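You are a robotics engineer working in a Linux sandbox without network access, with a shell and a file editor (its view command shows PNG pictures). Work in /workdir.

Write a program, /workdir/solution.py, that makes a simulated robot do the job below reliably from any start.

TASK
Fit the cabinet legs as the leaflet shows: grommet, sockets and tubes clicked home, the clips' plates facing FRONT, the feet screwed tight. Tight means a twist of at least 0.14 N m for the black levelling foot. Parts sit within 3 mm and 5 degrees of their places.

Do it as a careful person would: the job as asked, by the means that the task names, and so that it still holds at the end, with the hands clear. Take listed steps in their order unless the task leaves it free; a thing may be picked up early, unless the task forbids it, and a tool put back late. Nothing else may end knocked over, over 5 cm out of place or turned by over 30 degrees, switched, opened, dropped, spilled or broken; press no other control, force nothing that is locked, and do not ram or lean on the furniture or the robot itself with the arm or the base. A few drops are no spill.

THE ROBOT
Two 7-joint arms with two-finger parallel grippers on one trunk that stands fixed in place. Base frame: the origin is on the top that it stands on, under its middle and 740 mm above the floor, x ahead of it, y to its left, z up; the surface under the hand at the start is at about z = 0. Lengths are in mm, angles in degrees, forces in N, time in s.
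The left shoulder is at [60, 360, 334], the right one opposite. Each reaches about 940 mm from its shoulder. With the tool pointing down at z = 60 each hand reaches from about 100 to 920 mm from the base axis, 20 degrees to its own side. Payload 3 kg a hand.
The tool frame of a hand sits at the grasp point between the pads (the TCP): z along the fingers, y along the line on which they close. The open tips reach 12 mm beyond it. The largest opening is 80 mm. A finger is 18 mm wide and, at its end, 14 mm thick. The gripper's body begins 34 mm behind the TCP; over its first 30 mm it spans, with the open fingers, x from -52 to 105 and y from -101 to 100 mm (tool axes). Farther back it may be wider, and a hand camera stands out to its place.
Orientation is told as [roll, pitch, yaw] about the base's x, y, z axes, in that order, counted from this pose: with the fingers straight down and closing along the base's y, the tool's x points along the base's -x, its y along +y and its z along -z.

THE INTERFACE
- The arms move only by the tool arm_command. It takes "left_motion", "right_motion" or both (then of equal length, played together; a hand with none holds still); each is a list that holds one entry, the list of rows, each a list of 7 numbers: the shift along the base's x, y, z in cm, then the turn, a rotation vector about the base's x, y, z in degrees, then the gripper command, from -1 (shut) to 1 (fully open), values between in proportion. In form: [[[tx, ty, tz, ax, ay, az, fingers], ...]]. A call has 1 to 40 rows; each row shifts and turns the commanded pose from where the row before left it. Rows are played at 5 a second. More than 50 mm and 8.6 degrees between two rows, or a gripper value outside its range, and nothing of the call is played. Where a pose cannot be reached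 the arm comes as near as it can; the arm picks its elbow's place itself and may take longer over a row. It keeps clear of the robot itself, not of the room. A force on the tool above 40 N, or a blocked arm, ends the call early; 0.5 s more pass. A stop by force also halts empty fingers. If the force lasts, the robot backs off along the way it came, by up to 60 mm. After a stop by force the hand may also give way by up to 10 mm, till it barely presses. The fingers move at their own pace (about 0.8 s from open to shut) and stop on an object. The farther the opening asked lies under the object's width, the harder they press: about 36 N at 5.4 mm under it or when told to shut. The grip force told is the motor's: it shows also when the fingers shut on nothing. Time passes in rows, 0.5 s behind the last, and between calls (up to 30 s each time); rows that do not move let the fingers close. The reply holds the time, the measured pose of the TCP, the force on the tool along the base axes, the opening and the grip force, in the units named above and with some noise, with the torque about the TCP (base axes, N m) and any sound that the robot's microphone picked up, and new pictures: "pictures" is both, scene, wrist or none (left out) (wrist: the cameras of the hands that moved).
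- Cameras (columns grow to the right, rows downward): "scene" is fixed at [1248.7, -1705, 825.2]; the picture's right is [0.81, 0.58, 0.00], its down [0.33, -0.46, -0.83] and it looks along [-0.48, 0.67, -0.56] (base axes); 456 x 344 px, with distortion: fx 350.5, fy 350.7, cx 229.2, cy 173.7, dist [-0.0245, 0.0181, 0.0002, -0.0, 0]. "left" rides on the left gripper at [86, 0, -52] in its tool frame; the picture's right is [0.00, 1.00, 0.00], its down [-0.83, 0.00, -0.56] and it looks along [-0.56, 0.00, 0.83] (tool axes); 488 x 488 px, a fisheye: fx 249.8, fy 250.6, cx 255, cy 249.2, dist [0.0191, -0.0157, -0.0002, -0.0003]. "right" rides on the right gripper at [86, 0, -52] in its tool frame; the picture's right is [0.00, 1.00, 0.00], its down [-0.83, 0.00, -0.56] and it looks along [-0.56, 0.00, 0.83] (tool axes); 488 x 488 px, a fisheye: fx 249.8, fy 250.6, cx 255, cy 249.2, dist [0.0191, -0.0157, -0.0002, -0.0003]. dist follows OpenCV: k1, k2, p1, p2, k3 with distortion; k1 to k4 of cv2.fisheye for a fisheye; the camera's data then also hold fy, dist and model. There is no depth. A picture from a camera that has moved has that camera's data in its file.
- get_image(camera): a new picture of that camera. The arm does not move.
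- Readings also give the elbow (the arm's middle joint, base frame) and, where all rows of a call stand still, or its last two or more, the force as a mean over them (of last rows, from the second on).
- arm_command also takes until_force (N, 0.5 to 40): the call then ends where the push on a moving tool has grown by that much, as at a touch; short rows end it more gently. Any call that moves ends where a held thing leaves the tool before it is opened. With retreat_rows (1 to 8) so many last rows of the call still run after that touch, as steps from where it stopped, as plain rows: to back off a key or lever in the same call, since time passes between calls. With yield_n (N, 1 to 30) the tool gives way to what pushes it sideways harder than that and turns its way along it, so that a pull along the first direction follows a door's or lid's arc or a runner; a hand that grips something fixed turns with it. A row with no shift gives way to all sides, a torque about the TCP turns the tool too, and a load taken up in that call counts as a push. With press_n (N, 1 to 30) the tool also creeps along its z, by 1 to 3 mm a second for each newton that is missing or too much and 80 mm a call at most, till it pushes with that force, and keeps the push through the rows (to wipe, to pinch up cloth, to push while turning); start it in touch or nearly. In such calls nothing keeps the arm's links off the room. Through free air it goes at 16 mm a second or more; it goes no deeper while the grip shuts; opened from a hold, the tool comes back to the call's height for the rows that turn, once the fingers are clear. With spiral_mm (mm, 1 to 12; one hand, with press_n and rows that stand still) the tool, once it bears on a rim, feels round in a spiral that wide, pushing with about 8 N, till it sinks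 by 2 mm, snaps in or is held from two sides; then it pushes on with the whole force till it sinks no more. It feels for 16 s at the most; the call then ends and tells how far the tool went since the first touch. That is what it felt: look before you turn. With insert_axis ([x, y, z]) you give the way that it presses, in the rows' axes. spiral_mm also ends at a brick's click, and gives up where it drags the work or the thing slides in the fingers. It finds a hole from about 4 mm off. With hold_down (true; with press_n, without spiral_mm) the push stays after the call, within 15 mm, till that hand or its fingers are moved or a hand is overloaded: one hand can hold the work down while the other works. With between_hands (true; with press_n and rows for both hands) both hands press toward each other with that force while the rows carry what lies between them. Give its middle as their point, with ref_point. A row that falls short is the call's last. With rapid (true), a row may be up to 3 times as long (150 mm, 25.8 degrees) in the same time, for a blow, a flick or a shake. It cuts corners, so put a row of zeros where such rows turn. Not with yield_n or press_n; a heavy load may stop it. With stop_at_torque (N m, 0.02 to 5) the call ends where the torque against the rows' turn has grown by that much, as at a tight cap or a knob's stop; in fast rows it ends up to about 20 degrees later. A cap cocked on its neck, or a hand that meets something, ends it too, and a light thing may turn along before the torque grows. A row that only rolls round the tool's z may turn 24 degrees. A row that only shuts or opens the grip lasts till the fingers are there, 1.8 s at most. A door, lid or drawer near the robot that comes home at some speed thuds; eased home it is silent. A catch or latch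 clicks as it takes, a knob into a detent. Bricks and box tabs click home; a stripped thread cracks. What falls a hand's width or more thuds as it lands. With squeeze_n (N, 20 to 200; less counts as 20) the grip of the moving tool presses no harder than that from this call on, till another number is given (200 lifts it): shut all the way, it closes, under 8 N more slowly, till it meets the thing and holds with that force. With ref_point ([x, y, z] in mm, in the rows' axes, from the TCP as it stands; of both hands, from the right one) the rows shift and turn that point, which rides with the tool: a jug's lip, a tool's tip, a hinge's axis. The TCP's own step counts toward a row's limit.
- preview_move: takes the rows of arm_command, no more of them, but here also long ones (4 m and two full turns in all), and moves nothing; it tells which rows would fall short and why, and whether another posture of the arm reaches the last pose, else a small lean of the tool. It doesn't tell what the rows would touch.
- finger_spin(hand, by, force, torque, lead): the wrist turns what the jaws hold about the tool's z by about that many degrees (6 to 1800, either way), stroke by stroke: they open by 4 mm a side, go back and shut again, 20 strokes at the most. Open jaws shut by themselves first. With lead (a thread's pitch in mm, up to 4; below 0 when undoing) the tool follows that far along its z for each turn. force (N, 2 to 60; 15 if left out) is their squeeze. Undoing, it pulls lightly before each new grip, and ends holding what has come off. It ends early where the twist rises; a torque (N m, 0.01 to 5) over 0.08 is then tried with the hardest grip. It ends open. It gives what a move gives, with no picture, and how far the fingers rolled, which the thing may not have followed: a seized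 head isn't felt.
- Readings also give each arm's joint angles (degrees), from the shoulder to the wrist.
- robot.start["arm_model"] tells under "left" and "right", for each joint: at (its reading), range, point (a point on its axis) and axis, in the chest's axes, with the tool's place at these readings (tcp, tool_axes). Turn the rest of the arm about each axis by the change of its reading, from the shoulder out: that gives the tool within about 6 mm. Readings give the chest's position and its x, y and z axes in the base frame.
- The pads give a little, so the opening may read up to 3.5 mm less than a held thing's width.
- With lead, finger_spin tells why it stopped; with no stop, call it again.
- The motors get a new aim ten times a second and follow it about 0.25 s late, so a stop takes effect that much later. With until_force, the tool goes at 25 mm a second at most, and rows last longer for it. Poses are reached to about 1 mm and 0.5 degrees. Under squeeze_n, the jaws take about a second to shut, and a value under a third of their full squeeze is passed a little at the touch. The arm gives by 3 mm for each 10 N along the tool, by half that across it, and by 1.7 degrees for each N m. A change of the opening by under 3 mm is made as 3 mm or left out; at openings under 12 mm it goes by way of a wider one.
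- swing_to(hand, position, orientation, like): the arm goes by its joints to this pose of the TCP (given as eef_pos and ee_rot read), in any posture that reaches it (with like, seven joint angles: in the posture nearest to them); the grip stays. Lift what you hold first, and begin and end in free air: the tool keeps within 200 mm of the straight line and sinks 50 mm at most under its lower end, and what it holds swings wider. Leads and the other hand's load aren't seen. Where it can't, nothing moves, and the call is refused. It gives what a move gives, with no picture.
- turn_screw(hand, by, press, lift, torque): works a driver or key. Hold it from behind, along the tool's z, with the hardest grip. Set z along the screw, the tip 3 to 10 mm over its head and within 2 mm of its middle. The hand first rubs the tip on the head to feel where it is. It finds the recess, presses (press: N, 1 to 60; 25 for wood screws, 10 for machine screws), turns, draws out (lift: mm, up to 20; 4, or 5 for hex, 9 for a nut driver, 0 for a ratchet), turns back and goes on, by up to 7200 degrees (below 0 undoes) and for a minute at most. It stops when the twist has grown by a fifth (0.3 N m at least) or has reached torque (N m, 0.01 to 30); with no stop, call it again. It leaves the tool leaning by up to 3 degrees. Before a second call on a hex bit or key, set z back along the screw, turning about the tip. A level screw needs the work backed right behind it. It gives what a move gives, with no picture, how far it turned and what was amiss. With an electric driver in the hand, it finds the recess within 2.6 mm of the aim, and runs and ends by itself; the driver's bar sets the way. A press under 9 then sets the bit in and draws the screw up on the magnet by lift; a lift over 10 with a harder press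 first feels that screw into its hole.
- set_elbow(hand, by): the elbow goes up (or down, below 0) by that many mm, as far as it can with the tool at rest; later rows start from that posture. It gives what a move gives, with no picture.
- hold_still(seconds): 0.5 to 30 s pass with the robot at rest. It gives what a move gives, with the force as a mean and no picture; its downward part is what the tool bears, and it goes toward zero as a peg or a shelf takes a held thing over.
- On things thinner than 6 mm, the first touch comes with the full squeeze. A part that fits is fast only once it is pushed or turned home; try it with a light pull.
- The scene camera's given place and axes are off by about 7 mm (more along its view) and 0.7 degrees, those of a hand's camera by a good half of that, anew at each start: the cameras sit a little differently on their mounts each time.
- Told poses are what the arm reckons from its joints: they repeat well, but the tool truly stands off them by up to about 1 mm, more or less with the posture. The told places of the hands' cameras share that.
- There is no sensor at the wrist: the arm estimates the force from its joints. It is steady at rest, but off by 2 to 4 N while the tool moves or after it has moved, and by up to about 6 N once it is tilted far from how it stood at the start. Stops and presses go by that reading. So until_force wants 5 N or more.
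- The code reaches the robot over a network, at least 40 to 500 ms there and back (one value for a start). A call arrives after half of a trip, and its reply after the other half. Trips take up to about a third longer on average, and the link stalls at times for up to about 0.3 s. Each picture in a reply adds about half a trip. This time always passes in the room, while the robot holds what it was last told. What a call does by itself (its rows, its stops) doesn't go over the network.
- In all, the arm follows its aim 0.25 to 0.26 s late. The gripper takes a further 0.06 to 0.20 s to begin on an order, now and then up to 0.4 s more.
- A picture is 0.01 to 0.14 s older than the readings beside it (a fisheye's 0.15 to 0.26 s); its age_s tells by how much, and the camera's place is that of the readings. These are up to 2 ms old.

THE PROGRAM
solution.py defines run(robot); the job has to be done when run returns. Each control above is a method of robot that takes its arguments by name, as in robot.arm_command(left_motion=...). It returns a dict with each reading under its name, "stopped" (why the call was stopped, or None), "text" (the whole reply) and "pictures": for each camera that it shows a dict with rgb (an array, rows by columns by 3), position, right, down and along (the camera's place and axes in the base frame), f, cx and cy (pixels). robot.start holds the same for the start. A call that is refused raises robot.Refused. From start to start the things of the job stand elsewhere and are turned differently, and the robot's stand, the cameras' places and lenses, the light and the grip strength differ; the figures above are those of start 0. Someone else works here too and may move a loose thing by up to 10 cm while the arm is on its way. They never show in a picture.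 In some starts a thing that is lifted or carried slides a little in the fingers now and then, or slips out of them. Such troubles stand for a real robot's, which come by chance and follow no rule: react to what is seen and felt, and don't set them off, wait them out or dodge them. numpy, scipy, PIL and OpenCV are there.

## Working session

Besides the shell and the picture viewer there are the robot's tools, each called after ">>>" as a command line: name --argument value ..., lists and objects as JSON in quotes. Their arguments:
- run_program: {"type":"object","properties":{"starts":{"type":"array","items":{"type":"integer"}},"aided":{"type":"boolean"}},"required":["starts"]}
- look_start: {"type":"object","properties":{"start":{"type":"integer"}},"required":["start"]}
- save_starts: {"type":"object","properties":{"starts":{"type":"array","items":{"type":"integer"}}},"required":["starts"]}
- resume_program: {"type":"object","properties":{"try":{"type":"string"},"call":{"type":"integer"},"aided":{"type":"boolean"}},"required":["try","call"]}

Start 0 reads:
time: 0.0
left_eef_pos: [409.4, 546.5, 359.4]
left_ee_rot: [0.0, -0.1, 0.1]
left_contact_force: [0.0, 0.0, 0.0]
left_moment: [0.0, 0.0, 0.0]
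left_finger_gap: 79.9
left_grasp_force: 0.0
left_joint angles: [-28.6, -28.0, 0.4, 142.7, 0.2, 65.2, -28.2]
left_elbow: [-6.1, 323.1, 652.1]
right_eef_pos: [552.9, 103.7, 290.7]
right_ee_rot: [0.0, -0.1, 0.1]
right_contact_force: [0.0, 0.0, 0.0]
right_moment: [0.0, 0.0, 0.0]
right_finger_gap: 79.9
right_grasp_force: 0.0
right_joint angles: [39.7, 24.6, 4.3, 90.8, -2.0, 64.6, 44.4]
right_elbow: [214.7, -224.1, 586.9]
chest position: [-0.1, -0.2, 333.9]
chest axes: [[1.0, 0.0004, 0.0], [-0.0004, 1.0, 0.0], [0.0, 0.0, 1.0]]
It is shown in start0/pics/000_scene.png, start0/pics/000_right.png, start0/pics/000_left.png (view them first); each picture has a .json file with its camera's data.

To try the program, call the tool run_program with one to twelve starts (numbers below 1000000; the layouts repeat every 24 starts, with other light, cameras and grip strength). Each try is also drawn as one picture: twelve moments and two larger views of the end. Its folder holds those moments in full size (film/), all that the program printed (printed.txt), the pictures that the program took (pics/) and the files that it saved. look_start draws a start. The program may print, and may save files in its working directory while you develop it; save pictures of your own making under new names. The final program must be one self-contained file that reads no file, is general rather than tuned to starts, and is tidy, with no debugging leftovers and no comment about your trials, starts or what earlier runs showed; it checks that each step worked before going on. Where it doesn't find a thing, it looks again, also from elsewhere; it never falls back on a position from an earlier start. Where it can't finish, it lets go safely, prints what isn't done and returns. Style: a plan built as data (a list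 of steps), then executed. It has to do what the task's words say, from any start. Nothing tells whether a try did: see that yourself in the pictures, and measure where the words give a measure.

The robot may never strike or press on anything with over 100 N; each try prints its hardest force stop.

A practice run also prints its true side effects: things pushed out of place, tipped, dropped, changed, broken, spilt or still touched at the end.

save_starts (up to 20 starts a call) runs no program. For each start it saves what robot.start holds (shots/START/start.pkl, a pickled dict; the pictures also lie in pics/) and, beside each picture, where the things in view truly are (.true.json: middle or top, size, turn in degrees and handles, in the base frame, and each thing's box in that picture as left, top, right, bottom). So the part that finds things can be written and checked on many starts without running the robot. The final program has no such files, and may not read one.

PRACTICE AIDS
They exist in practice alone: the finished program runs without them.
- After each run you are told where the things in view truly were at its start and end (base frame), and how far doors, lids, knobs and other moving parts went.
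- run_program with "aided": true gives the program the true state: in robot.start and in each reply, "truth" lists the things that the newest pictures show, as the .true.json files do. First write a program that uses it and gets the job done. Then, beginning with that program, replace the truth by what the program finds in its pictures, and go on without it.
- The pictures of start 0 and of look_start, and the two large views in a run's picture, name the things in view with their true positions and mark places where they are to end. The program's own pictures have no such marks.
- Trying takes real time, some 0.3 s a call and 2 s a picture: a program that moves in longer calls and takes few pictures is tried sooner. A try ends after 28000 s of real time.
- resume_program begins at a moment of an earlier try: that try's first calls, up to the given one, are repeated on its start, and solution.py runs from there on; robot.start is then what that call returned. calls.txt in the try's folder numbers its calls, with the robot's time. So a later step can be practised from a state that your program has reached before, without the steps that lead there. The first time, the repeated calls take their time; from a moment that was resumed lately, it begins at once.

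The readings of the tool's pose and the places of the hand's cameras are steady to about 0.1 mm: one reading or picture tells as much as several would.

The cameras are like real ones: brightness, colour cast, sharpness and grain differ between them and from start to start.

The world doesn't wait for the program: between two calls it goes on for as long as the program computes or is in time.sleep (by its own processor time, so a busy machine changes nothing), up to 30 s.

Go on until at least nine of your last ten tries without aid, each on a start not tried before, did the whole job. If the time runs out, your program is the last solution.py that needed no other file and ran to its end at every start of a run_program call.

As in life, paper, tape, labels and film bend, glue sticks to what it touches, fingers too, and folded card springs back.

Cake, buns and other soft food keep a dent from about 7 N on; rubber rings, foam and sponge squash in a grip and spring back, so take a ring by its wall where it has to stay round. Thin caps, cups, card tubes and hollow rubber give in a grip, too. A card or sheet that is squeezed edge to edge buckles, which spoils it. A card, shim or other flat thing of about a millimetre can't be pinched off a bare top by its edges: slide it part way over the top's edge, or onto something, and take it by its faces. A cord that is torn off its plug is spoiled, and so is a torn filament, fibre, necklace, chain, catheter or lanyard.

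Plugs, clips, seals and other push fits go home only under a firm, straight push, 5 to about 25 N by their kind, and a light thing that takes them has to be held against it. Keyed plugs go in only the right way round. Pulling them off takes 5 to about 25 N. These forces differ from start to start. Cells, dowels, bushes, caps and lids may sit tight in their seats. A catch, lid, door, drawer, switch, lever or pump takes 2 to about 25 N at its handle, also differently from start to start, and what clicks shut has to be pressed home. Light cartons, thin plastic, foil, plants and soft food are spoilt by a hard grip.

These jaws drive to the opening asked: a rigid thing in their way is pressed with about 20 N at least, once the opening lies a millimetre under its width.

```bash
cd /workdir; ls -laR . | head -50; for f in start0/pics/*.json; do echo $f; cat $f; echo; done; nproc; free -g; python3 -c "import sys, numpy, scipy, cv2, PIL; print(sys.version, numpy.__version__, scipy.__version__, cv2.__version__, PIL.__version__)"
```

```text
.:
total 16
drwxr-xr-x  4 agent agent 4096 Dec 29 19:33 .
drwxr-xr-x 22 root  root  4096 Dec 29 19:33 ..
drwxr-xr-x  2 agent agent 4096 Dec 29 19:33 pics
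drwxr-xr-x  3 agent agent 4096 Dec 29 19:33 start0

./pics:
total 8
drwxr-xr-x 2 agent agent 4096 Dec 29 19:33 .
drwxr-xr-x 4 agent agent 4096 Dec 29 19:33 ..

./start0:
total 12
drwxr-xr-x 3 agent agent 4096 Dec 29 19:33 .
drwxr-xr-x 4 agent agent 4096 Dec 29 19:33 ..
drwxr-xr-x 2 agent agent 4096 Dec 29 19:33 pics

./start0/pics:
total 884
drwxr-xr-x 2 agent agent   4096 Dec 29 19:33 .
drwxr-xr-x 3 agent agent   4096 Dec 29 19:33 ..
-rw-r--r-- 1 agent agent    270 Jan  1  1970 000_left.json
-rw-r--r-- 1 agent agent 334429 Jan  1  1970 000_left.png
-rw-r--r-- 1 agent agent    267 Jan  1  1970 000_right.json
-rw-r--r-- 1 agent agent 294044 Jan  1  1970 000_right.png
-rw-r--r-- 1 agent agent    272 Jan  1  1970 000_scene.json
-rw-r--r-- 1 agent agent 251986 Jan  1  1970 000_scene.png
start0/pics/000_left.json
{"position": [322.9, 546.3, 412.2], "right": [-0.0011, 1.0, 0.0008], "down": [0.8256, 0.0004, 0.5643], "along": [0.5643, 0.0013, -0.8256], "f": 249.8, "cx": 255.0, "cy": 249.2, "fy": 250.6, "dist": [0.0191, -0.0157, -0.0002, -0.0003], "model": "fisheye", "age_s": 0.158}
start0/pics/000_right.json
{"position": [466.7, 104.7, 342.9], "right": [-0.0011, 1.0, 0.0], "down": [0.8258, 0.0008, 0.5639], "along": [0.5639, 0.0006, -0.8258], "f": 249.8, "cx": 255.0, "cy": 249.2, "fy": 250.6, "dist": [0.0191, -0.0157, -0.0002, -0.0003], "model": "fisheye", "age_s": 0.218}
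start0/pics/000_scene.json
{"position": [1248.7, -1705.0, 825.2], "right": [0.8132, 0.582, 0.0], "down": [0.3274, -0.4575, -0.8267], "along": [-0.4811, 0.6723, -0.5626], "f": 350.5, "cx": 229.2, "cy": 173.7, "fy": 350.7, "dist": [-0.0245, 0.0181, 0.0002, -0.0, 0], "model": "radial", "age_s": 0.045}
2
               total        used        free      shared  buff/cache   available
Mem:               3           0           3           0           0           3
Swap:              0           0           0
3.13.15 (main, Aug  5 2026, 12:25:43) [GCC 15.3.0] 2.3.5 1.16.1 4.12.0 12.3.0
```

View /workdir/start0/pics/000_scene.png

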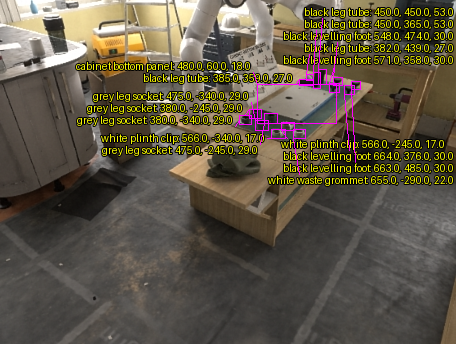

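View /workdir/start0/pics/000_right.png

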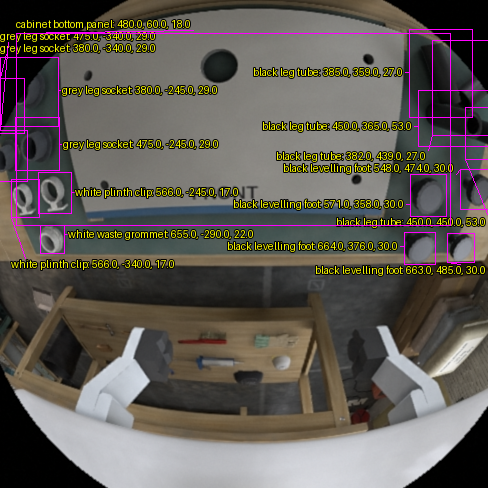

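View /workdir/start0/pics/000_left.png

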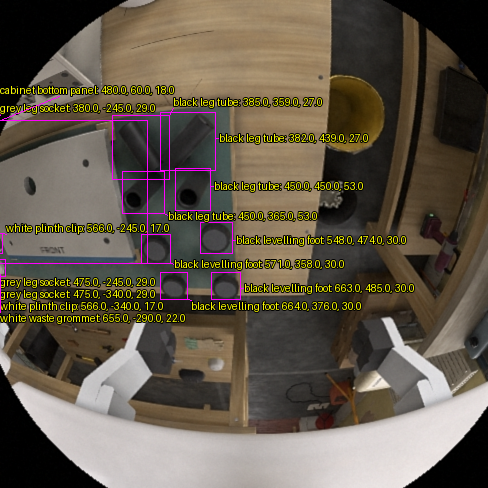

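>>> save_starts --starts '[0,1,2,3,4,5,6,7,8,9,10,11,12,13,14,15,16,17,18,19]'

```text
shots/0: start.pkl, pics/000_scene.true.json, pics/000_right.true.json, pics/000_left.true.json
shots/1: start.pkl, pics/000_scene.true.json, pics/000_right.true.json, pics/000_left.true.json
shots/2: start.pkl, pics/000_scene.true.json, pics/000_right.true.json, pics/000_left.true.json
shots/3: start.pkl, pics/000_scene.true.json, pics/000_right.true.json, pics/000_left.true.json
shots/4: start.pkl, pics/000_scene.true.json, pics/000_right.true.json, pics/000_left.true.json
shots/5: start.pkl, pics/000_scene.true.json, pics/000_right.true.json, pics/000_left.true.json
shots/6: start.pkl, pics/000_scene.true.json, pics/000_right.true.json, pics/000_left.true.json
shots/7: start.pkl, pics/000_scene.true.json, pics/000_right.true.json, pics/000_left.true.json
shots/8: start.pkl, pics/000_scene.true.json, pics/000_right.true.json, pics/000_left.true.json
shots/9: start.pkl, pics/000_scene.true.json, pics/000_right.true.json, pics/000_left.true.json
shots/10: start.pkl, pics/000_scene.true.json, pics/000_right.true.json, pics/000_left.true.json
shots/11: start.pkl, pics/000_scene.true.json, pics/000_right.true.json, pics/000_left.true.json
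shots/12: start.pkl, pics/000_scene.true.json, pics/000_right.true.json, pics/000_left.true.json
shots/13: start.pkl, pics/000_scene.true.json, pics/000_right.true.json, pics/000_left.true.json
shots/14: start.pkl, pics/000_scene.true.json, pics/000_right.true.json, pics/000_left.true.json
shots/15: start.pkl, pics/000_scene.true.json, pics/000_right.true.json, pics/000_left.true.json
shots/16: start.pkl, pics/000_scene.true.json, pics/000_right.true.json, pics/000_left.true.json
shots/17: start.pkl, pics/000_scene.true.json, pics/000_right.true.json, pics/000_left.true.json
shots/18: start.pkl, pics/000_scene.true.json, pics/000_right.true.json, pics/000_left.true.json
shots/19: start.pkl, pics/000_scene.true.json, pics/000_right.true.json, pics/000_left.true.json
```

>>> look_start --start 1

```text
time: 0.0
left_eef_pos: [532.8, 453.0, 309.8]
left_ee_rot: [0.0, 0.0, 0.0]
left_contact_force: [0.0, 0.0, 0.0]
left_moment: [0.0, 0.0, 0.0]
left_finger_gap: 80.0
left_grasp_force: 0.2
left_joint angles: [-11.3, -9.7, 0.1, 133.1, 0.0, 56.6, -11.2]
left_elbow: [87.1, 364.9, 659.0]
right_eef_pos: [557.2, -53.0, 307.3]
right_ee_rot: [0.0, 0.0, 0.0]
right_contact_force: [0.0, 0.0, 0.0]
right_moment: [0.0, 0.0, 0.0]
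right_finger_gap: 80.0
right_grasp_force: 0.0
right_joint angles: [27.0, 7.5, 4.8, 112.7, -0.7, 59.8, 32.2]
right_elbow: [166.1, -298.0, 637.1]
chest position: [-0.1, 0.0, 334.1]
chest axes: [[1.0, 0.0, 0.0], [0.0, 1.0, 0.0], [0.0, 0.0, 1.0]]
pictures: runs/002_start1/pics/000_scene.png, runs/002_start1/pics/000_right.png, runs/002_start1/pics/000_left.png
```

```bash
cd /workdir; ls -R shots/0 runs; cat shots/0/pics/000_scene.true.json; echo; python3 -c "
import pickle
d=pickle.load(open('shots/0/start.pkl','rb'))
for k,v in d.items():
    if k=='pictures':
        for c,p in v.items(): print(c,{a:(b if a!='rgb' else b.shape) for a,b in p.items()})
    else: print(k,':',v)
"
```

```text
runs:
002_start1

runs/002_start1:
pics

runs/002_start1/pics:
000_left.json
000_left.png
000_right.json
000_right.png
000_scene.json
000_scene.png

shots/0:
pics
start.pkl

shots/0/pics:
000_left.json
000_left.png
000_left.true.json
000_right.json
000_right.png
000_right.true.json
000_scene.json
000_scene.png
000_scene.true.json
{"time_s": 0.0, "things": [{"name": "white plinth clip", "centre": [566.0, -245.0, 17.0], "size": [46.0, 58.0, 16.0], "yaw": 90.0, "tilt": 0, "foot_top_z": [9.0, 25.0], "box": [281, 122, 294, 130]}, {"name": "white plinth clip", "centre": [566.0, -340.0, 17.0], "size": [46.0, 58.0, 16.0], "yaw": 90.0, "tilt": 0, "foot_top_z": [9.0, 25.0], "box": [271, 129, 285, 138]}, {"name": "grey leg socket", "centre": [380.0, -245.0, 29.0], "size": [62.0, 62.0, 38.0], "yaw": 90.0, "tilt": 0, "foot_top_z": [10.0, 48.0], "box": [249, 109, 261, 118]}, {"name": "black leg tube", "centre": [385.0, 359.0, 27.0], "size": [36.0, 36.0, 88.0], "yaw": -152.0, "tilt": 90, "foot_top_z": [9.0, 45.0], "box": [299, 79, 313, 85]}, {"name": "black levelling foot", "centre": [571.0, 358.0, 30.0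], "size": [54.0, 54.0, 42.0], "yaw": 108.0, "tilt": 0, "foot_top_z": [9.0, 51.0], "box": [329, 83, 339, 92]}, {"name": "grey leg socket", "centre": [380.0, -340.0, 29.0], "size": [62.0, 62.0, 38.0], "yaw": 90.0, "tilt": 0, "foot_top_z": [10.0, 48.0], "box": [239, 115, 251, 124]}, {"name": "black leg tube", "centre": [382.0, 439.0, 27.0], "size": [36.0, 36.0, 88.0], "yaw": 134.0, "tilt": 90, "foot_top_z": [9.0, 45.0], "box": [306, 74, 313, 80]}, {"name": "black levelling foot", "centre": [548.0, 474.0, 30.0], "size": [54.0, 54.0, 42.0], "yaw": -114.0, "tilt": 0, "foot_top_z": [9.0, 51.0], "box": [333, 77, 342, 85]}, {"name": "grey leg socket", "centre": [475.0, -245.0, 29.0], "size": [62.0, 62.0, 38.0], "yaw": 90.0, "tilt": 0, "foot_top_z": [10.0, 48.0], "box": [264, 113, 277, 123]}, {"name": "black leg tube", "centre": [450.0, 365.0, 53.0], "size": [36.0, 36.0, 88.0], "yaw": 90.0, "tilt": 0, "foot_top_z": [9.0, 97.0], "box": [313, 72, 320, 88]}, {"name": "black levelling foot", "centre": [664.0, 376.0, 30.0], "size": [54.0, 54.0, 42.0], "yaw": 31.0, "tilt": 0, "foot_top_z": [9.0, 51.0], "box": [344, 85, 354, 94]}, {"name": "grey leg socket", "centre": [475.0, -340.0, 29.0], "size": [62.0, 62.0, 38.0], "yaw": 90.0, "tilt": 0, "foot_top_z": [10.0, 48.0], "box": [255, 120, 268, 130]}, {"name": "black leg tube", "centre": [450.0, 450.0, 53.0], "size": [36.0, 36.0, 88.0], "yaw": 90.0, "tilt": 0, "foot_top_z": [9.0, 97.0], "box": [318, 69, 326, 84]}, {"name": "black levelling foot", "centre": [663.0, 485.0, 30.0], "size": [54.0, 54.0, 42.0], "yaw": -172.0, "tilt": 0, "foot_top_z": [9.0, 51.0], "box": [351, 81, 360, 89]}, {"name": "white waste grommet", "centre": [655.0, -290.0, 22.0], "size": [56.0, 56.0, 26.0], "yaw": 90.0, "tilt": 0, "foot_top_z": [9.0, 35.0], "box": [293,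 129, 305, 138]}, {"name": "cabinet bottom panel", "centre": [480.0, 60.0, 18.0], "size": [464.0, 270.0, 18.0], "yaw": 90.0, "tilt": 0, "foot_top_z": [9.0, 27.0], "box": [257, 84, 336, 123]}]}
stopped : None
text : time: 0.0
left_eef_pos: [409.4, 546.5, 359.4]
left_ee_rot: [0.0, -0.1, 0.1]
left_contact_force: [0.0, 0.0, 0.0]
left_moment: [0.0, 0.0, 0.0]
left_finger_gap: 79.9
left_grasp_force: 0.0
left_joint angles: [-28.6, -28.0, 0.4, 142.7, 0.2, 65.2, -28.2]
left_elbow: [-6.1, 323.1, 652.1]
right_eef_pos: [552.9, 103.7, 290.7]
right_ee_rot: [0.0, -0.1, 0.1]
right_contact_force: [0.0, 0.0, 0.0]
right_moment: [0.0, 0.0, 0.0]
right_finger_gap: 79.9
right_grasp_force: 0.0
right_joint angles: [39.7, 24.6, 4.3, 90.8, -2.0, 64.6, 44.4]
right_elbow: [214.7, -224.1, 586.9]
chest position: [-0.1, -0.2, 333.9]
chest axes: [[1.0, 0.0004, 0.0], [-0.0004, 1.0, 0.0], [0.0, 0.0, 1.0]]
time : 0.0
left_eef_pos : [409.4, 546.5, 359.4]
left_ee_rot : [0.0, -0.1, 0.1]
left_contact_force : [0.0, 0.0, 0.0]
left_moment : [0.0, 0.0, 0.0]
left_finger_gap : 79.9
left_grasp_force : 0.0
left_joint angles : [-28.6, -28.0, 0.4, 142.7, 0.2, 65.2, -28.2]
left_elbow : [-6.1, 323.1, 652.1]
right_eef_pos : [552.9, 103.7, 290.7]
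right_ee_rot : [0.0, -0.1, 0.1]
right_contact_force : [0.0, 0.0, 0.0]
right_moment : [0.0, 0.0, 0.0]
right_finger_gap : 79.9
right_grasp_force : 0.0
right_joint angles : [39.7, 24.6, 4.3, 90.8, -2.0, 64.6, 44.4]
right_elbow : [214.7, -224.1, 586.9]
chest position : [-0.1, -0.2, 333.9]
chest axes : [[1.0, 0.0004, 0.0], [-0.0004, 1.0, 0.0], [0.0, 0.0, 1.0]]
scene {'position': array([ 1248.7, -1705. ,   825.2]), 'right': array([0.8132, 0.582 , 0.    ]), 'down': array([ 0.3274, -0.4575, -0.8267]), 'along': array([-0.4811,  0.6723, -0.5626]), 'f': 350.5, 'cx': 229.2, 'cy': 173.7, 'fy': 350.7, 'dist': array([-0.0245,  0.0181,  0.0002, -0.    ,  0.    ]), 'model': 'radial', 'age_s': 0.045, 'rgb': (344, 456, 3)}
right {'position': array([466.7, 104.7, 342.9]), 'right': array([-0.0011,  1.    ,  0.    ]), 'down': array([8.258e-01, 8.000e-04, 5.639e-01]), 'along': array([ 5.639e-01,  6.000e-04, -8.258e-01]), 'f': 249.8, 'cx': 255.0, 'cy': 249.2, 'fy': 250.6, 'dist': array([ 0.0191, -0.0157, -0.0002, -0.0003]), 'model': 'fisheye', 'age_s': 0.218, 'rgb': (488, 488, 3)}
left {'position': array([322.9, 546.3, 412.2]), 'right': array([-1.1e-03,  1.0e+00,  8.0e-04]), 'down': array([8.256e-01, 4.000e-04, 5.643e-01]), 'along': array([ 0.5643,  0.0013, -0.8256]), 'f': 249.8, 'cx': 255.0, 'cy': 249.2, 'fy': 250.6, 'dist': array([ 0.0191, -0.0157, -0.0002, -0.0003]), 'model': 'fisheye', 'age_s': 0.158, 'rgb': (488, 488, 3)}
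arm_model : {'left': {'at': [-28.57, -28.04, 0.45, 142.71, 0.23, 65.24, -28.21], 'range': [[-164.0, 164.0], [-99.0, 99.0], [-164.0, 164.0], [6.0, 174.0], [-164.0, 164.0], [-33.0, 179.0], [-209.0, 119.0]], 'point': [[60.0, 360.0, 0.0], [60.0, 360.0, 0.0], [-70.5, 289.0, 278.9], [-6.2, 323.2, 317.7], [331.6, 504.5, 232.4], [331.6, 504.5, 232.4], [409.3, 546.3, 125.6]], 'axis': [[0.0, 0.0, -1.0], [-0.4782, 0.8782, 0.0], [0.4129, 0.2248, -0.8826], [-0.4722, 0.8815, 0.0037], [-0.8004, -0.4304, 0.4173], [-0.4737, 0.8807, 0.0], [-0.0015, -0.0008, 1.0]], 'slides': [False, False, False, False, False, False, False], 'tcp': [409.4, 546.4, 25.6], 'tool_axes': [[-1.0, -0.0011, -0.0015], [-0.0011, 1.0, 0.0008], [0.0015, 0.0008, -1.0]]}, 'right': {'at': [39.67, 24.56, 4.29, 90.83, -2.02, 64.64, 44.37], 'range': [[-164.0, 164.0], [-99.0, 99.0], [-164.0, 164.0], [6.0, 174.0], [-164.0, 164.0], [-33.0, 179.0], [-209.0, 119.0]], 'point': [[60.0, -360.0, 0.0], [60.0, -360.0, 0.0], [161.1, -276.2, 287.5], [214.7, -223.7, 253.3], [489.9, 41.9, 163.6], [489.9, 41.9, 163.6], [552.8, 103.6, 56.7]], 'axis': [[0.0, 0.0, 1.0], [-0.6383, 0.7698, 0.0], [0.3199, 0.2653, 0.9096], [-0.6889, 0.7242, 0.0311], [0.6457, 0.6327, -0.4275], [-0.7001, 0.714, -0.0007], [0.0011, 0.0001, -1.0]], 'slides': [False, False, False, False, False, False, False], 'tcp': [552.9, 103.6, -43.3], 'tool_axes': [[-1.0, -0.0011, -0.0011], [-0.0011, 1.0, 0.0001], [0.0011, 0.0001, -1.0]]}}
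```

```bash
cd /workdir; python3 -c "
import json,pickle
for s in range(20):
    t=json.load(open(f'shots/{s}/pics/000_scene.true.json'))['things']
    d=pickle.load(open(f'shots/{s}/start.pkl','rb'))
    print('==',s,d['left_eef_pos'],d['right_eef_pos'],d['left_ee_rot'],d['right_ee_rot'],d['chest position'],d['scene']['position'], d['left']['f'], d['left']['rgb'].shape)
    for x in sorted(t,key=lambda x:x['name']):
        print('   ',x['name'],x['centre'],x['size'],x['yaw'],x['tilt'], {k:v for k,v in x.items() if k not in ('name','centre','size','yaw','tilt','foot_top_z','box')} or '')
" | head -220
```

```text
Traceback (most recent call last):
  File "<string>", line 6, in <module>
    print('==',s,d['left_eef_pos'],d['right_eef_pos'],d['left_ee_rot'],d['right_ee_rot'],d['chest position'],d['scene']['position'], d['left']['f'], d['left']['rgb'].shape)
                                                                                                             ~^^^^^^^^^
KeyError: 'scene'
```

```bash
cd /workdir; mkdir -p v; python3 -c "
import pickle,cv2,numpy as np
ims=[]
for s in range(12):
    d=pickle.load(open(f'shots/{s}/start.pkl','rb'))
    ims.append(cv2.resize(d['scene']['rgb'][:,:,::-1],(456,344)))
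cv2.imwrite('v/a.png',np.vstack([np.hstack(ims[i*4:i*4+4]) for i in range(3)]))
d=pickle.load(open(f'shots/0/start.pkl','rb'))
cv2.imwrite('v/b.png',cv2.resize(d['scene']['rgb'][20:200,170:400,::-1],None,fx=6,fy=6,interpolation=cv2.INTER_CUBIC))
cv2.imwrite('v/c.png',cv2.resize(np.hstack([d['right']['rgb'][:,:,::-1],d['left']['rgb'][:,:,::-1]]),None,fx=2,fy=2,interpolation=cv2.INTER_CUBIC))
"
```

```text
Traceback (most recent call last):
  File "<string>", line 6, in <module>
    ims.append(cv2.resize(d['scene']['rgb'][:,:,::-1],(456,344)))
                          ~^^^^^^^^^
KeyError: 'scene'
```

View /workdir/v/a.png

```text
The path /workdir/v/a.png does not exist. Please provide a valid path.
```

View /workdir/v/b.png

```text
The path /workdir/v/b.png does not exist. Please provide a valid path.
```

View /workdir/v/c.png

```text
The path /workdir/v/c.png does not exist. Please provide a valid path.
```

```bash
cd /workdir; python3 -c "
import json,pickle
for s in range(20):
    t=json.load(open(f'shots/{s}/pics/000_scene.true.json'))['things']
    d=pickle.load(open(f'shots/{s}/start.pkl','rb'))
    p=d['pictures']
    print('==',s,d['left_eef_pos'],d['right_eef_pos'],d['left_ee_rot'],d['right_ee_rot'],d['chest position'],p['scene']['position'], p['left']['f'], p['left']['rgb'].shape)
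    for x in sorted(t,key=lambda x:x['name']):
        if s<8 or 'panel' in x['name']: print('   ',x['name'],x['centre'],x['size'],x['yaw'],x['tilt'], {k:v for k,v in x.items() if k not in ('name','centre','size','yaw','tilt','foot_top_z','box')} or '')
" | head -220
```

```text
== 0 [409.4, 546.5, 359.4] [552.9, 103.7, 290.7] [0.0, -0.1, 0.1] [0.0, -0.1, 0.1] [-0.1, -0.2, 333.9] [ 1248.7 -1705.    825.2] 249.8 (488, 488, 3)
    black leg tube [385.0, 359.0, 27.0] [36.0, 36.0, 88.0] -152.0 90 
    black leg tube [382.0, 439.0, 27.0] [36.0, 36.0, 88.0] 134.0 90 
    black leg tube [450.0, 365.0, 53.0] [36.0, 36.0, 88.0] 90.0 0 
    black leg tube [450.0, 450.0, 53.0] [36.0, 36.0, 88.0] 90.0 0 
    black levelling foot [571.0, 358.0, 30.0] [54.0, 54.0, 42.0] 108.0 0 
    black levelling foot [548.0, 474.0, 30.0] [54.0, 54.0, 42.0] -114.0 0 
    black levelling foot [664.0, 376.0, 30.0] [54.0, 54.0, 42.0] 31.0 0 
    black levelling foot [663.0, 485.0, 30.0] [54.0, 54.0, 42.0] -172.0 0 
    cabinet bottom panel [480.0, 60.0, 18.0] [464.0, 270.0, 18.0] 90.0 0 
    grey leg socket [380.0, -245.0, 29.0] [62.0, 62.0, 38.0] 90.0 0 
    grey leg socket [380.0, -340.0, 29.0] [62.0, 62.0, 38.0] 90.0 0 
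    grey leg socket [475.0, -245.0, 29.0] [62.0, 62.0, 38.0] 90.0 0 
    grey leg socket [475.0, -340.0, 29.0] [62.0, 62.0, 38.0] 90.0 0 
    white plinth clip [566.0, -245.0, 17.0] [46.0, 58.0, 16.0] 90.0 0 
    white plinth clip [566.0, -340.0, 17.0] [46.0, 58.0, 16.0] 90.0 0 
    white waste grommet [655.0, -290.0, 22.0] [56.0, 56.0, 26.0] 90.0 0 
== 1 [532.8, 453.0, 309.8] [557.2, -53.0, 307.3] [0.0, 0.0, 0.0] [0.0, 0.0, 0.0] [-0.1, 0.0, 334.1] [ 1160.6 -1546.9   589.5] 249.8 (488, 488, 3)
    black leg tube [392.0, 260.0, 27.0] [36.0, 36.0, 88.0] -67.0 90 
    black leg tube [392.0, 364.0, 27.0] [36.0, 36.0, 88.0] -178.0 90 
    black leg tube [450.0, 265.0, 53.0] [36.0, 36.0, 88.0] 90.0 0 
    black leg tube [450.0, 350.0, 53.0] [36.0, 36.0, 88.0] 90.0 0 
    black levelling foot [547.0, 279.0, 30.0] [54.0, 54.0, 42.0] 89.0 0 
    black levelling foot [556.0, 430.0, 20.0] [54.0, 54.0, 42.0] -44.0 60 
    black levelling foot [687.0, 258.0, 30.0] [54.0, 54.0, 42.0] 17.0 0 
    black levelling foot [641.0, 428.0, 20.0] [54.0, 54.0, 42.0] -173.0 61 
    cabinet bottom panel [480.0, -40.0, 18.0] [464.0, 270.0, 18.0] 90.0 0 
    grey leg socket [380.0, -345.0, 29.0] [62.0, 62.0, 38.0] 90.0 0 
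    grey leg socket [380.0, -440.0, 29.0] [62.0, 62.0, 38.0] 90.0 0 
    grey leg socket [475.0, -345.0, 29.0] [62.0, 62.0, 38.0] 90.0 0 
    grey leg socket [475.0, -440.0, 29.0] [62.0, 62.0, 38.0] 90.0 0 
    white plinth clip [566.0, -345.0, 17.0] [46.0, 58.0, 16.0] 90.0 0 
    white plinth clip [566.0, -440.0, 17.0] [46.0, 58.0, 16.0] 90.0 0 
    white waste grommet [655.0, -390.0, 22.0] [56.0, 56.0, 26.0] 90.0 0 
== 2 [433.8, 513.2, 325.4] [610.8, -41.6, 315.7] [0.0, 0.0, 0.0] [0.0, 0.0, 0.0] [0.2, 0.1, 333.9] [ 1044.7 -1307.5   886.3] 249.8 (488, 488, 3)
    black leg tube [375.0, 315.0, 53.0] [36.0, 36.0, 88.0] 90.0 0 
    black leg tube [375.0, 400.0, 53.0] [36.0, 36.0, 88.0] 90.0 0 
    black leg tube [450.0, 315.0, 53.0] [36.0, 36.0, 88.0] 90.0 0 
    black leg tube [450.0, 400.0, 53.0] [36.0, 36.0, 88.0] 90.0 0 
    black levelling foot [528.0, 322.0, 30.0] [54.0, 54.0, 42.0] -124.0 0 
    black levelling foot [434.0, 481.0, 20.0] [54.0, 54.0, 42.0] -176.0 61 
    black levelling foot [690.0, 302.0, 30.0] [54.0, 54.0, 42.0] 58.0 0 
    black levelling foot [645.0, 403.0, 30.0] [54.0, 54.0, 42.0] 90.0 0 
    cabinet bottom panel [480.0, 10.0, 18.0] [464.0, 270.0, 18.0] 90.0 0 
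    grey leg socket [380.0, -295.0, 29.0] [62.0, 62.0, 38.0] 90.0 0 
    grey leg socket [380.0, -390.0, 29.0] [62.0, 62.0, 38.0] 90.0 0 
    grey leg socket [475.0, -295.0, 29.0] [62.0, 62.0, 38.0] 90.0 0 
    grey leg socket [475.0, -390.0, 29.0] [62.0, 62.0, 38.0] 90.0 0 
    white plinth clip [566.0, -295.0, 17.0] [46.0, 58.0, 16.0] 90.0 0 
    white plinth clip [566.0, -390.0, 17.0] [46.0, 58.0, 16.0] 90.0 0 
    white waste grommet [655.0, -340.0, 22.0] [56.0, 56.0, 26.0] 90.0 0 
== 3 [497.0, 483.6, 301.2] [534.7, -21.3, 311.5] [0.0, 0.1, 0.0] [0.0, 0.0, 0.0] [-0.0, 0.1, 334.0] [ 1060.3 -1413.9   772.9] 249.8 (488, 488, 3)
    black leg tube [375.0, 315.0, 53.0] [36.0, 36.0, 88.0] 90.0 0 
    black leg tube [375.0, 400.0, 53.0] [36.0, 36.0, 88.0] 90.0 0 
    black leg tube [440.0, 319.0, 27.0] [36.0, 36.0, 88.0] -132.0 90 
    black leg tube [430.0, 406.0, 27.0] [36.0, 36.0, 88.0] 171.0 90 
    black levelling foot [556.0, 349.0, 30.0] [54.0, 54.0, 42.0] -158.0 0 
    black levelling foot [532.0, 453.0, 30.0] [54.0, 54.0, 42.0] 64.0 0 
    black levelling foot [666.0, 292.0, 30.0] [54.0, 54.0, 42.0] -5.0 0 
    black levelling foot [651.0, 478.0, 20.0] [54.0, 54.0, 42.0] 162.0 61 
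    cabinet bottom panel [480.0, 10.0, 18.0] [464.0, 270.0, 18.0] 90.0 0 
    grey leg socket [380.0, -295.0, 29.0] [62.0, 62.0, 38.0] 90.0 0 
    grey leg socket [380.0, -390.0, 29.0] [62.0, 62.0, 38.0] 90.0 0 
    grey leg socket [475.0, -295.0, 29.0] [62.0, 62.0, 38.0] 90.0 0 
    grey leg socket [475.0, -390.0, 29.0] [62.0, 62.0, 38.0] 90.0 0 
    white plinth clip [566.0, -295.0, 17.0] [46.0, 58.0, 16.0] 90.0 0 
    white plinth clip [566.0, -390.0, 17.0] [46.0, 58.0, 16.0] 90.0 0 
    white waste grommet [655.0, -340.0, 22.0] [56.0, 56.0, 26.0] 90.0 0 
== 4 [485.4, 434.0, 312.3] [557.0, -58.2, 348.7] [0.0, 0.0, 0.1] [0.0, 0.0, 0.0] [-0.1, -0.2, 334.1] [ 1147.6 -1484.3  1168.7] 249.8 (488, 488, 3)
    black leg tube [371.0, 301.0, 27.0] [36.0, 36.0, 88.0] 7.0 90 
    black leg tube [375.0, 400.0, 53.0] [36.0, 36.0, 88.0] 90.0 0 
    black leg tube [450.0, 315.0, 53.0] [36.0, 36.0, 88.0] 90.0 0 
    black leg tube [444.0, 381.0, 27.0] [36.0, 36.0, 88.0] -105.0 90 
    black levelling foot [471.0, 480.0, 21.0] [54.0, 54.0, 42.0] 91.0 0 
    black levelling foot [557.0, 443.0, 30.0] [54.0, 54.0, 42.0] 173.0 0 
    black levelling foot [645.0, 313.0, 30.0] [54.0, 54.0, 42.0] 90.0 0 
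    black levelling foot [690.0, 403.0, 30.0] [54.0, 54.0, 42.0] -1.0 0 
    cabinet bottom panel [480.0, 10.0, 18.0] [464.0, 270.0, 18.0] 90.0 0 
    grey leg socket [380.0, -295.0, 29.0] [62.0, 62.0, 38.0] 90.0 0 
    grey leg socket [380.0, -390.0, 29.0] [62.0, 62.0, 38.0] 90.0 0 
    grey leg socket [475.0, -295.0, 29.0] [62.0, 62.0, 38.0] 90.0 0 
    grey leg socket [475.0, -390.0, 29.0] [62.0, 62.0, 38.0] 90.0 0 
    white plinth clip [560.0, -320.0, 17.0] [46.0, 58.0, 16.0] -165.0 0 
    white plinth clip [566.0, -390.0, 17.0] [46.0, 58.0, 16.0] 90.0 0 
    white waste grommet [655.0, -340.0, 22.0] [56.0, 56.0, 26.0] 90.0 0 
== 5 [427.4, 427.4, 355.2] [555.5, -3.3, 296.9] [0.0, 0.0, 0.0] [0.1, -0.1, 0.1] [0.1, 0.1, 333.9] [ 1147.8 -1802.2   903.9] 249.8 (488, 488, 3)
    black leg tube [375.0, 265.0, 53.0] [36.0, 36.0, 88.0] 90.0 0 
    black leg tube [375.0, 350.0, 53.0] [36.0, 36.0, 88.0] 90.0 0 
    black leg tube [461.0, 269.0, 27.0] [36.0, 36.0, 88.0] 138.0 90 
    black leg tube [450.0, 350.0, 53.0] [36.0, 36.0, 88.0] 90.0 0 
    black levelling foot [550.0, 263.0, 30.0] [54.0, 54.0, 42.0] 90.0 0 
    black levelling foot [437.0, 428.0, 21.0] [54.0, 54.0, 42.0] 176.0 63 
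    black levelling foot [695.0, 225.0, 30.0] [54.0, 54.0, 42.0] -138.0 0 
    black levelling foot [700.0, 323.0, 30.0] [54.0, 54.0, 42.0] -166.0 0 
    cabinet bottom panel [480.0, -40.0, 18.0] [464.0, 270.0, 18.0] 90.0 0 
    grey leg socket [380.0, -345.0, 29.0] [62.0, 62.0, 38.0] 90.0 0 
    grey leg socket [380.0, -440.0, 29.0] [62.0, 62.0, 38.0] 90.0 0 
    grey leg socket [475.0, -345.0, 29.0] [62.0, 62.0, 38.0] 90.0 0 
    grey leg socket [475.0, -440.0, 29.0] [62.0, 62.0, 38.0] 90.0 0 
    white plinth clip [566.0, -345.0, 17.0] [46.0, 58.0, 16.0] 90.0 0 
    white plinth clip [566.0, -440.0, 17.0] [46.0, 58.0, 16.0] 90.0 0 
    white waste grommet [655.0, -390.0, 22.0] [56.0, 56.0, 26.0] 90.0 0 
== 6 [306.1, 452.5, 318.6] [558.8, 68.6, 282.3] [-0.1, 0.0, 0.1] [0.0, 0.0, 0.1] [0.0, 0.1, 334.0] [ 1284.  -1557.3   913. ] 249.8 (488, 488, 3)
    black leg tube [389.0, 415.0, 27.0] [36.0, 36.0, 88.0] -56.0 90 
    black leg tube [375.0, 500.0, 53.0] [36.0, 36.0, 88.0] 90.0 0 
    black leg tube [450.0, 415.0, 53.0] [36.0, 36.0, 88.0] 90.0 0 
    black leg tube [455.0, 489.0, 27.0] [36.0, 36.0, 88.0] -69.0 90 
    black levelling foot [550.0, 413.0, 30.0] [54.0, 54.0, 42.0] 90.0 0 
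    black levelling foot [574.0, 579.0, 21.0] [54.0, 54.0, 42.0] -159.0 0 
    black levelling foot [674.0, 415.0, 30.0] [54.0, 54.0, 42.0] -76.0 0 
    black levelling foot [654.0, 554.0, 30.0] [54.0, 54.0, 42.0] 175.0 0 
    cabinet bottom panel [480.0, 110.0, 18.0] [464.0, 270.0, 18.0] 90.0 0 
    grey leg socket [380.0, -195.0, 29.0] [62.0, 62.0, 38.0] 90.0 0 
    grey leg socket [380.0, -290.0, 29.0] [62.0, 62.0, 38.0] 90.0 0 
    grey leg socket [475.0, -195.0, 29.0] [62.0, 62.0, 38.0] 90.0 0 
    grey leg socket [475.0, -290.0, 29.0] [62.0, 62.0, 38.0] 90.0 0 
    white plinth clip [561.0, -212.0, 17.0] [46.0, 58.0, 16.0] -171.0 0 
    white plinth clip [566.0, -290.0, 17.0] [46.0, 58.0, 16.0] 90.0 0 
    white waste grommet [655.0, -240.0, 22.0] [56.0, 56.0, 26.0] 90.0 0 
== 7 [415.7, 477.7, 358.7] [606.4, -68.1, 276.2] [0.0, 0.1, -0.2] [0.0, 0.1, 0.0] [0.1, 0.1, 334.0] [ 1179.  -1415.7   676.4] 249.8 (488, 488, 3)
    black leg tube [383.0, 301.0, 27.0] [36.0, 36.0, 88.0] 142.0 90 
    black leg tube [387.0, 382.0, 27.0] [36.0, 36.0, 88.0] -87.0 90 
    black leg tube [450.0, 315.0, 53.0] [36.0, 36.0, 88.0] 90.0 0 
    black leg tube [450.0, 400.0, 53.0] [36.0, 36.0, 88.0] 90.0 0 
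    black levelling foot [550.0, 313.0, 30.0] [54.0, 54.0, 42.0] 90.0 0 
    black levelling foot [554.0, 420.0, 30.0] [54.0, 54.0, 42.0] 171.0 0 
    black levelling foot [698.0, 316.0, 30.0] [54.0, 54.0, 42.0] -68.0 0 
    black levelling foot [643.0, 427.0, 30.0] [54.0, 54.0, 42.0] 174.0 0 
    grey leg socket [380.0, -295.0, 29.0] [62.0, 62.0, 38.0] 90.0 0 
    grey leg socket [380.0, -390.0, 29.0] [62.0, 62.0, 38.0] 90.0 0 
    grey leg socket [475.0, -295.0, 29.0] [62.0, 62.0, 38.0] 90.0 0 
    grey leg socket [475.0, -390.0, 29.0] [62.0, 62.0, 38.0] 90.0 0 
    joinery job board [515.0, 10.0, 10.0] [900.0, 380.0, 20.0] 90.0 0 
    white plinth clip [566.0, -295.0, 17.0] [46.0, 58.0, 16.0] 90.0 0 
    white plinth clip [566.0, -390.0, 17.0] [46.0, 58.0, 16.0] 90.0 0 
    white waste grommet [643.0, -337.0, 22.0] [56.0, 56.0, 26.0] 111.0 0 
== 8 [447.5, 515.8, 359.0] [549.5, 8.9, 297.7] [-0.1, -0.1, 0.2] [-0.1, 0.0, 0.1] [-0.0, 0.2, 334.0] [ 1308.9 -1293.7   634.7] 249.8 (488, 488, 3)
    cabinet bottom panel [480.0, 60.0, 18.0] [464.0, 270.0, 18.0] 90.0 0 
== 9 [496.1, 398.6, 342.7] [615.7, -130.3, 261.8] [0.0, 0.0, 0.0] [0.0, 0.0, 0.0] [-0.0, -0.0, 333.9] [ 1293.  -1880.2   745. ] 249.8 (488, 488, 3)
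== 10 [504.1, 443.7, 256.2] [586.2, -89.6, 305.4] [0.1, -0.1, -0.1] [0.0, 0.0, 0.0] [0.1, -0.1, 334.1] [ 1083.2 -1455.4   766.1] 249.8 (488, 488, 3)
    cabinet bottom panel [480.0, -40.0, 18.0] [464.0, 270.0, 18.0] 90.0 0 
== 11 [422.6, 367.3, 341.2] [632.9, -31.5, 353.9] [0.0, -0.1, 0.0] [0.0, 0.0, 0.0] [0.0, -0.1, 334.0] [ 1619.9 -1985.7   938.9] 249.8 (488, 488, 3)
== 12 [452.3, 496.8, 330.5] [555.6, -53.7, 302.9] [-0.1, 0.0, 0.1] [0.0, -0.2, 0.0] [-0.0, 0.2, 334.0] [ 1578.  -1732.7  1269.7] 249.8 (488, 488, 3)
    cabinet bottom panel [480.0, 10.0, 18.0] [464.0, 270.0, 18.0] 90.0 0 
== 13 [495.6, 453.3, 263.8] [484.8, 12.8, 322.3] [0.0, 0.0, 0.1] [0.0, 0.0, 0.0] [-0.1, -0.0, 334.1] [ 1133.3 -1260.2  1340.7] 249.8 (488, 488, 3)
    cabinet bottom panel [480.0, 10.0, 18.0] [464.0, 270.0, 18.0] 90.0 0 
== 14 [436.4, 510.1, 330.0] [619.8, -18.0, 331.2] [0.0, 0.0, 0.0] [0.0, -0.1, 0.1] [-0.1, -0.1, 334.1] [ 1047.3 -1097.5  1028.3] 249.8 (488, 488, 3)
    cabinet bottom panel [480.0, 10.0, 18.0] [464.0, 270.0, 18.0] 90.0 0 
== 15 [494.3, 465.6, 309.7] [601.4, 6.6, 279.2] [0.0, 0.0, 0.0] [0.0, 0.0, 0.0] [-0.1, -0.0, 333.9] [ 1220.6 -1218.7   834.8] 249.8 (488, 488, 3)
    cabinet bottom panel [480.0, 10.0, 18.0] [464.0, 270.0, 18.0] 90.0 0 
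== 16 [433.0, 513.8, 252.3] [649.5, -1.4, 265.8] [0.0, 0.0, 0.0] [0.0, 0.0, 0.1] [-0.0, -0.0, 334.0] [ 1024.4 -1270.6   928.6] 249.8 (488, 488, 3)
== 17 [540.0, 400.4, 273.5] [540.3, -60.3, 283.7] [0.0, -0.1, 0.1] [0.0, 0.0, 0.0] [0.0, -0.2, 334.1] [ 1230.3 -1755.    962.4] 249.8 (488, 488, 3)
    cabinet bottom panel [480.0, -90.0, 18.0] [464.0, 270.0, 18.0] 90.0 0 
== 18 [465.1, 330.7, 326.2] [556.7, -57.2, 273.4] [0.2, 0.1, -0.1] [-0.1, 0.0, 0.1] [-0.0, 0.0, 334.0] [846.6 782.2 630. ] 249.8 (488, 488, 3)
    cabinet bottom panel [480.0, -90.0, 18.0] [464.0, 270.0, 18.0] 90.0 0 
== 19 [419.9, 505.9, 359.2] [595.6, -0.7, 313.5] [0.0, 0.0, 0.0] [0.0, 0.0, 0.1] [0.0, 0.1, 334.2] [  852.6 -1472.3   813. ] 249.8 (488, 488, 3)
    cabinet bottom panel [480.0, 10.0, 18.0] [464.0, 270.0, 18.0] 90.0 0 
```

```bash
cd /workdir; mkdir -p v; python3 -c "
import pickle,cv2,numpy as np
ims=[]
for s in range(12):
    d=pickle.load(open(f'shots/{s}/start.pkl','rb'))['pictures']
    ims.append(cv2.resize(d['scene']['rgb'][:,:,::-1],(456,344)))
cv2.imwrite('v/a.png',np.vstack([np.hstack(ims[i*4:i*4+4]) for i in range(3)]))
d=pickle.load(open(f'shots/0/start.pkl','rb'))['pictures']
cv2.imwrite('v/b.png',cv2.resize(d['scene']['rgb'][20:200,170:400,::-1],None,fx=6,fy=6,interpolation=cv2.INTER_CUBIC))
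cv2.imwrite('v/c.png',cv2.resize(np.hstack([d['right']['rgb'][:,:,::-1],d['left']['rgb'][:,:,::-1]]),None,fx=2,fy=2,interpolation=cv2.INTER_CUBIC))
"
```

```text
(no output)
```

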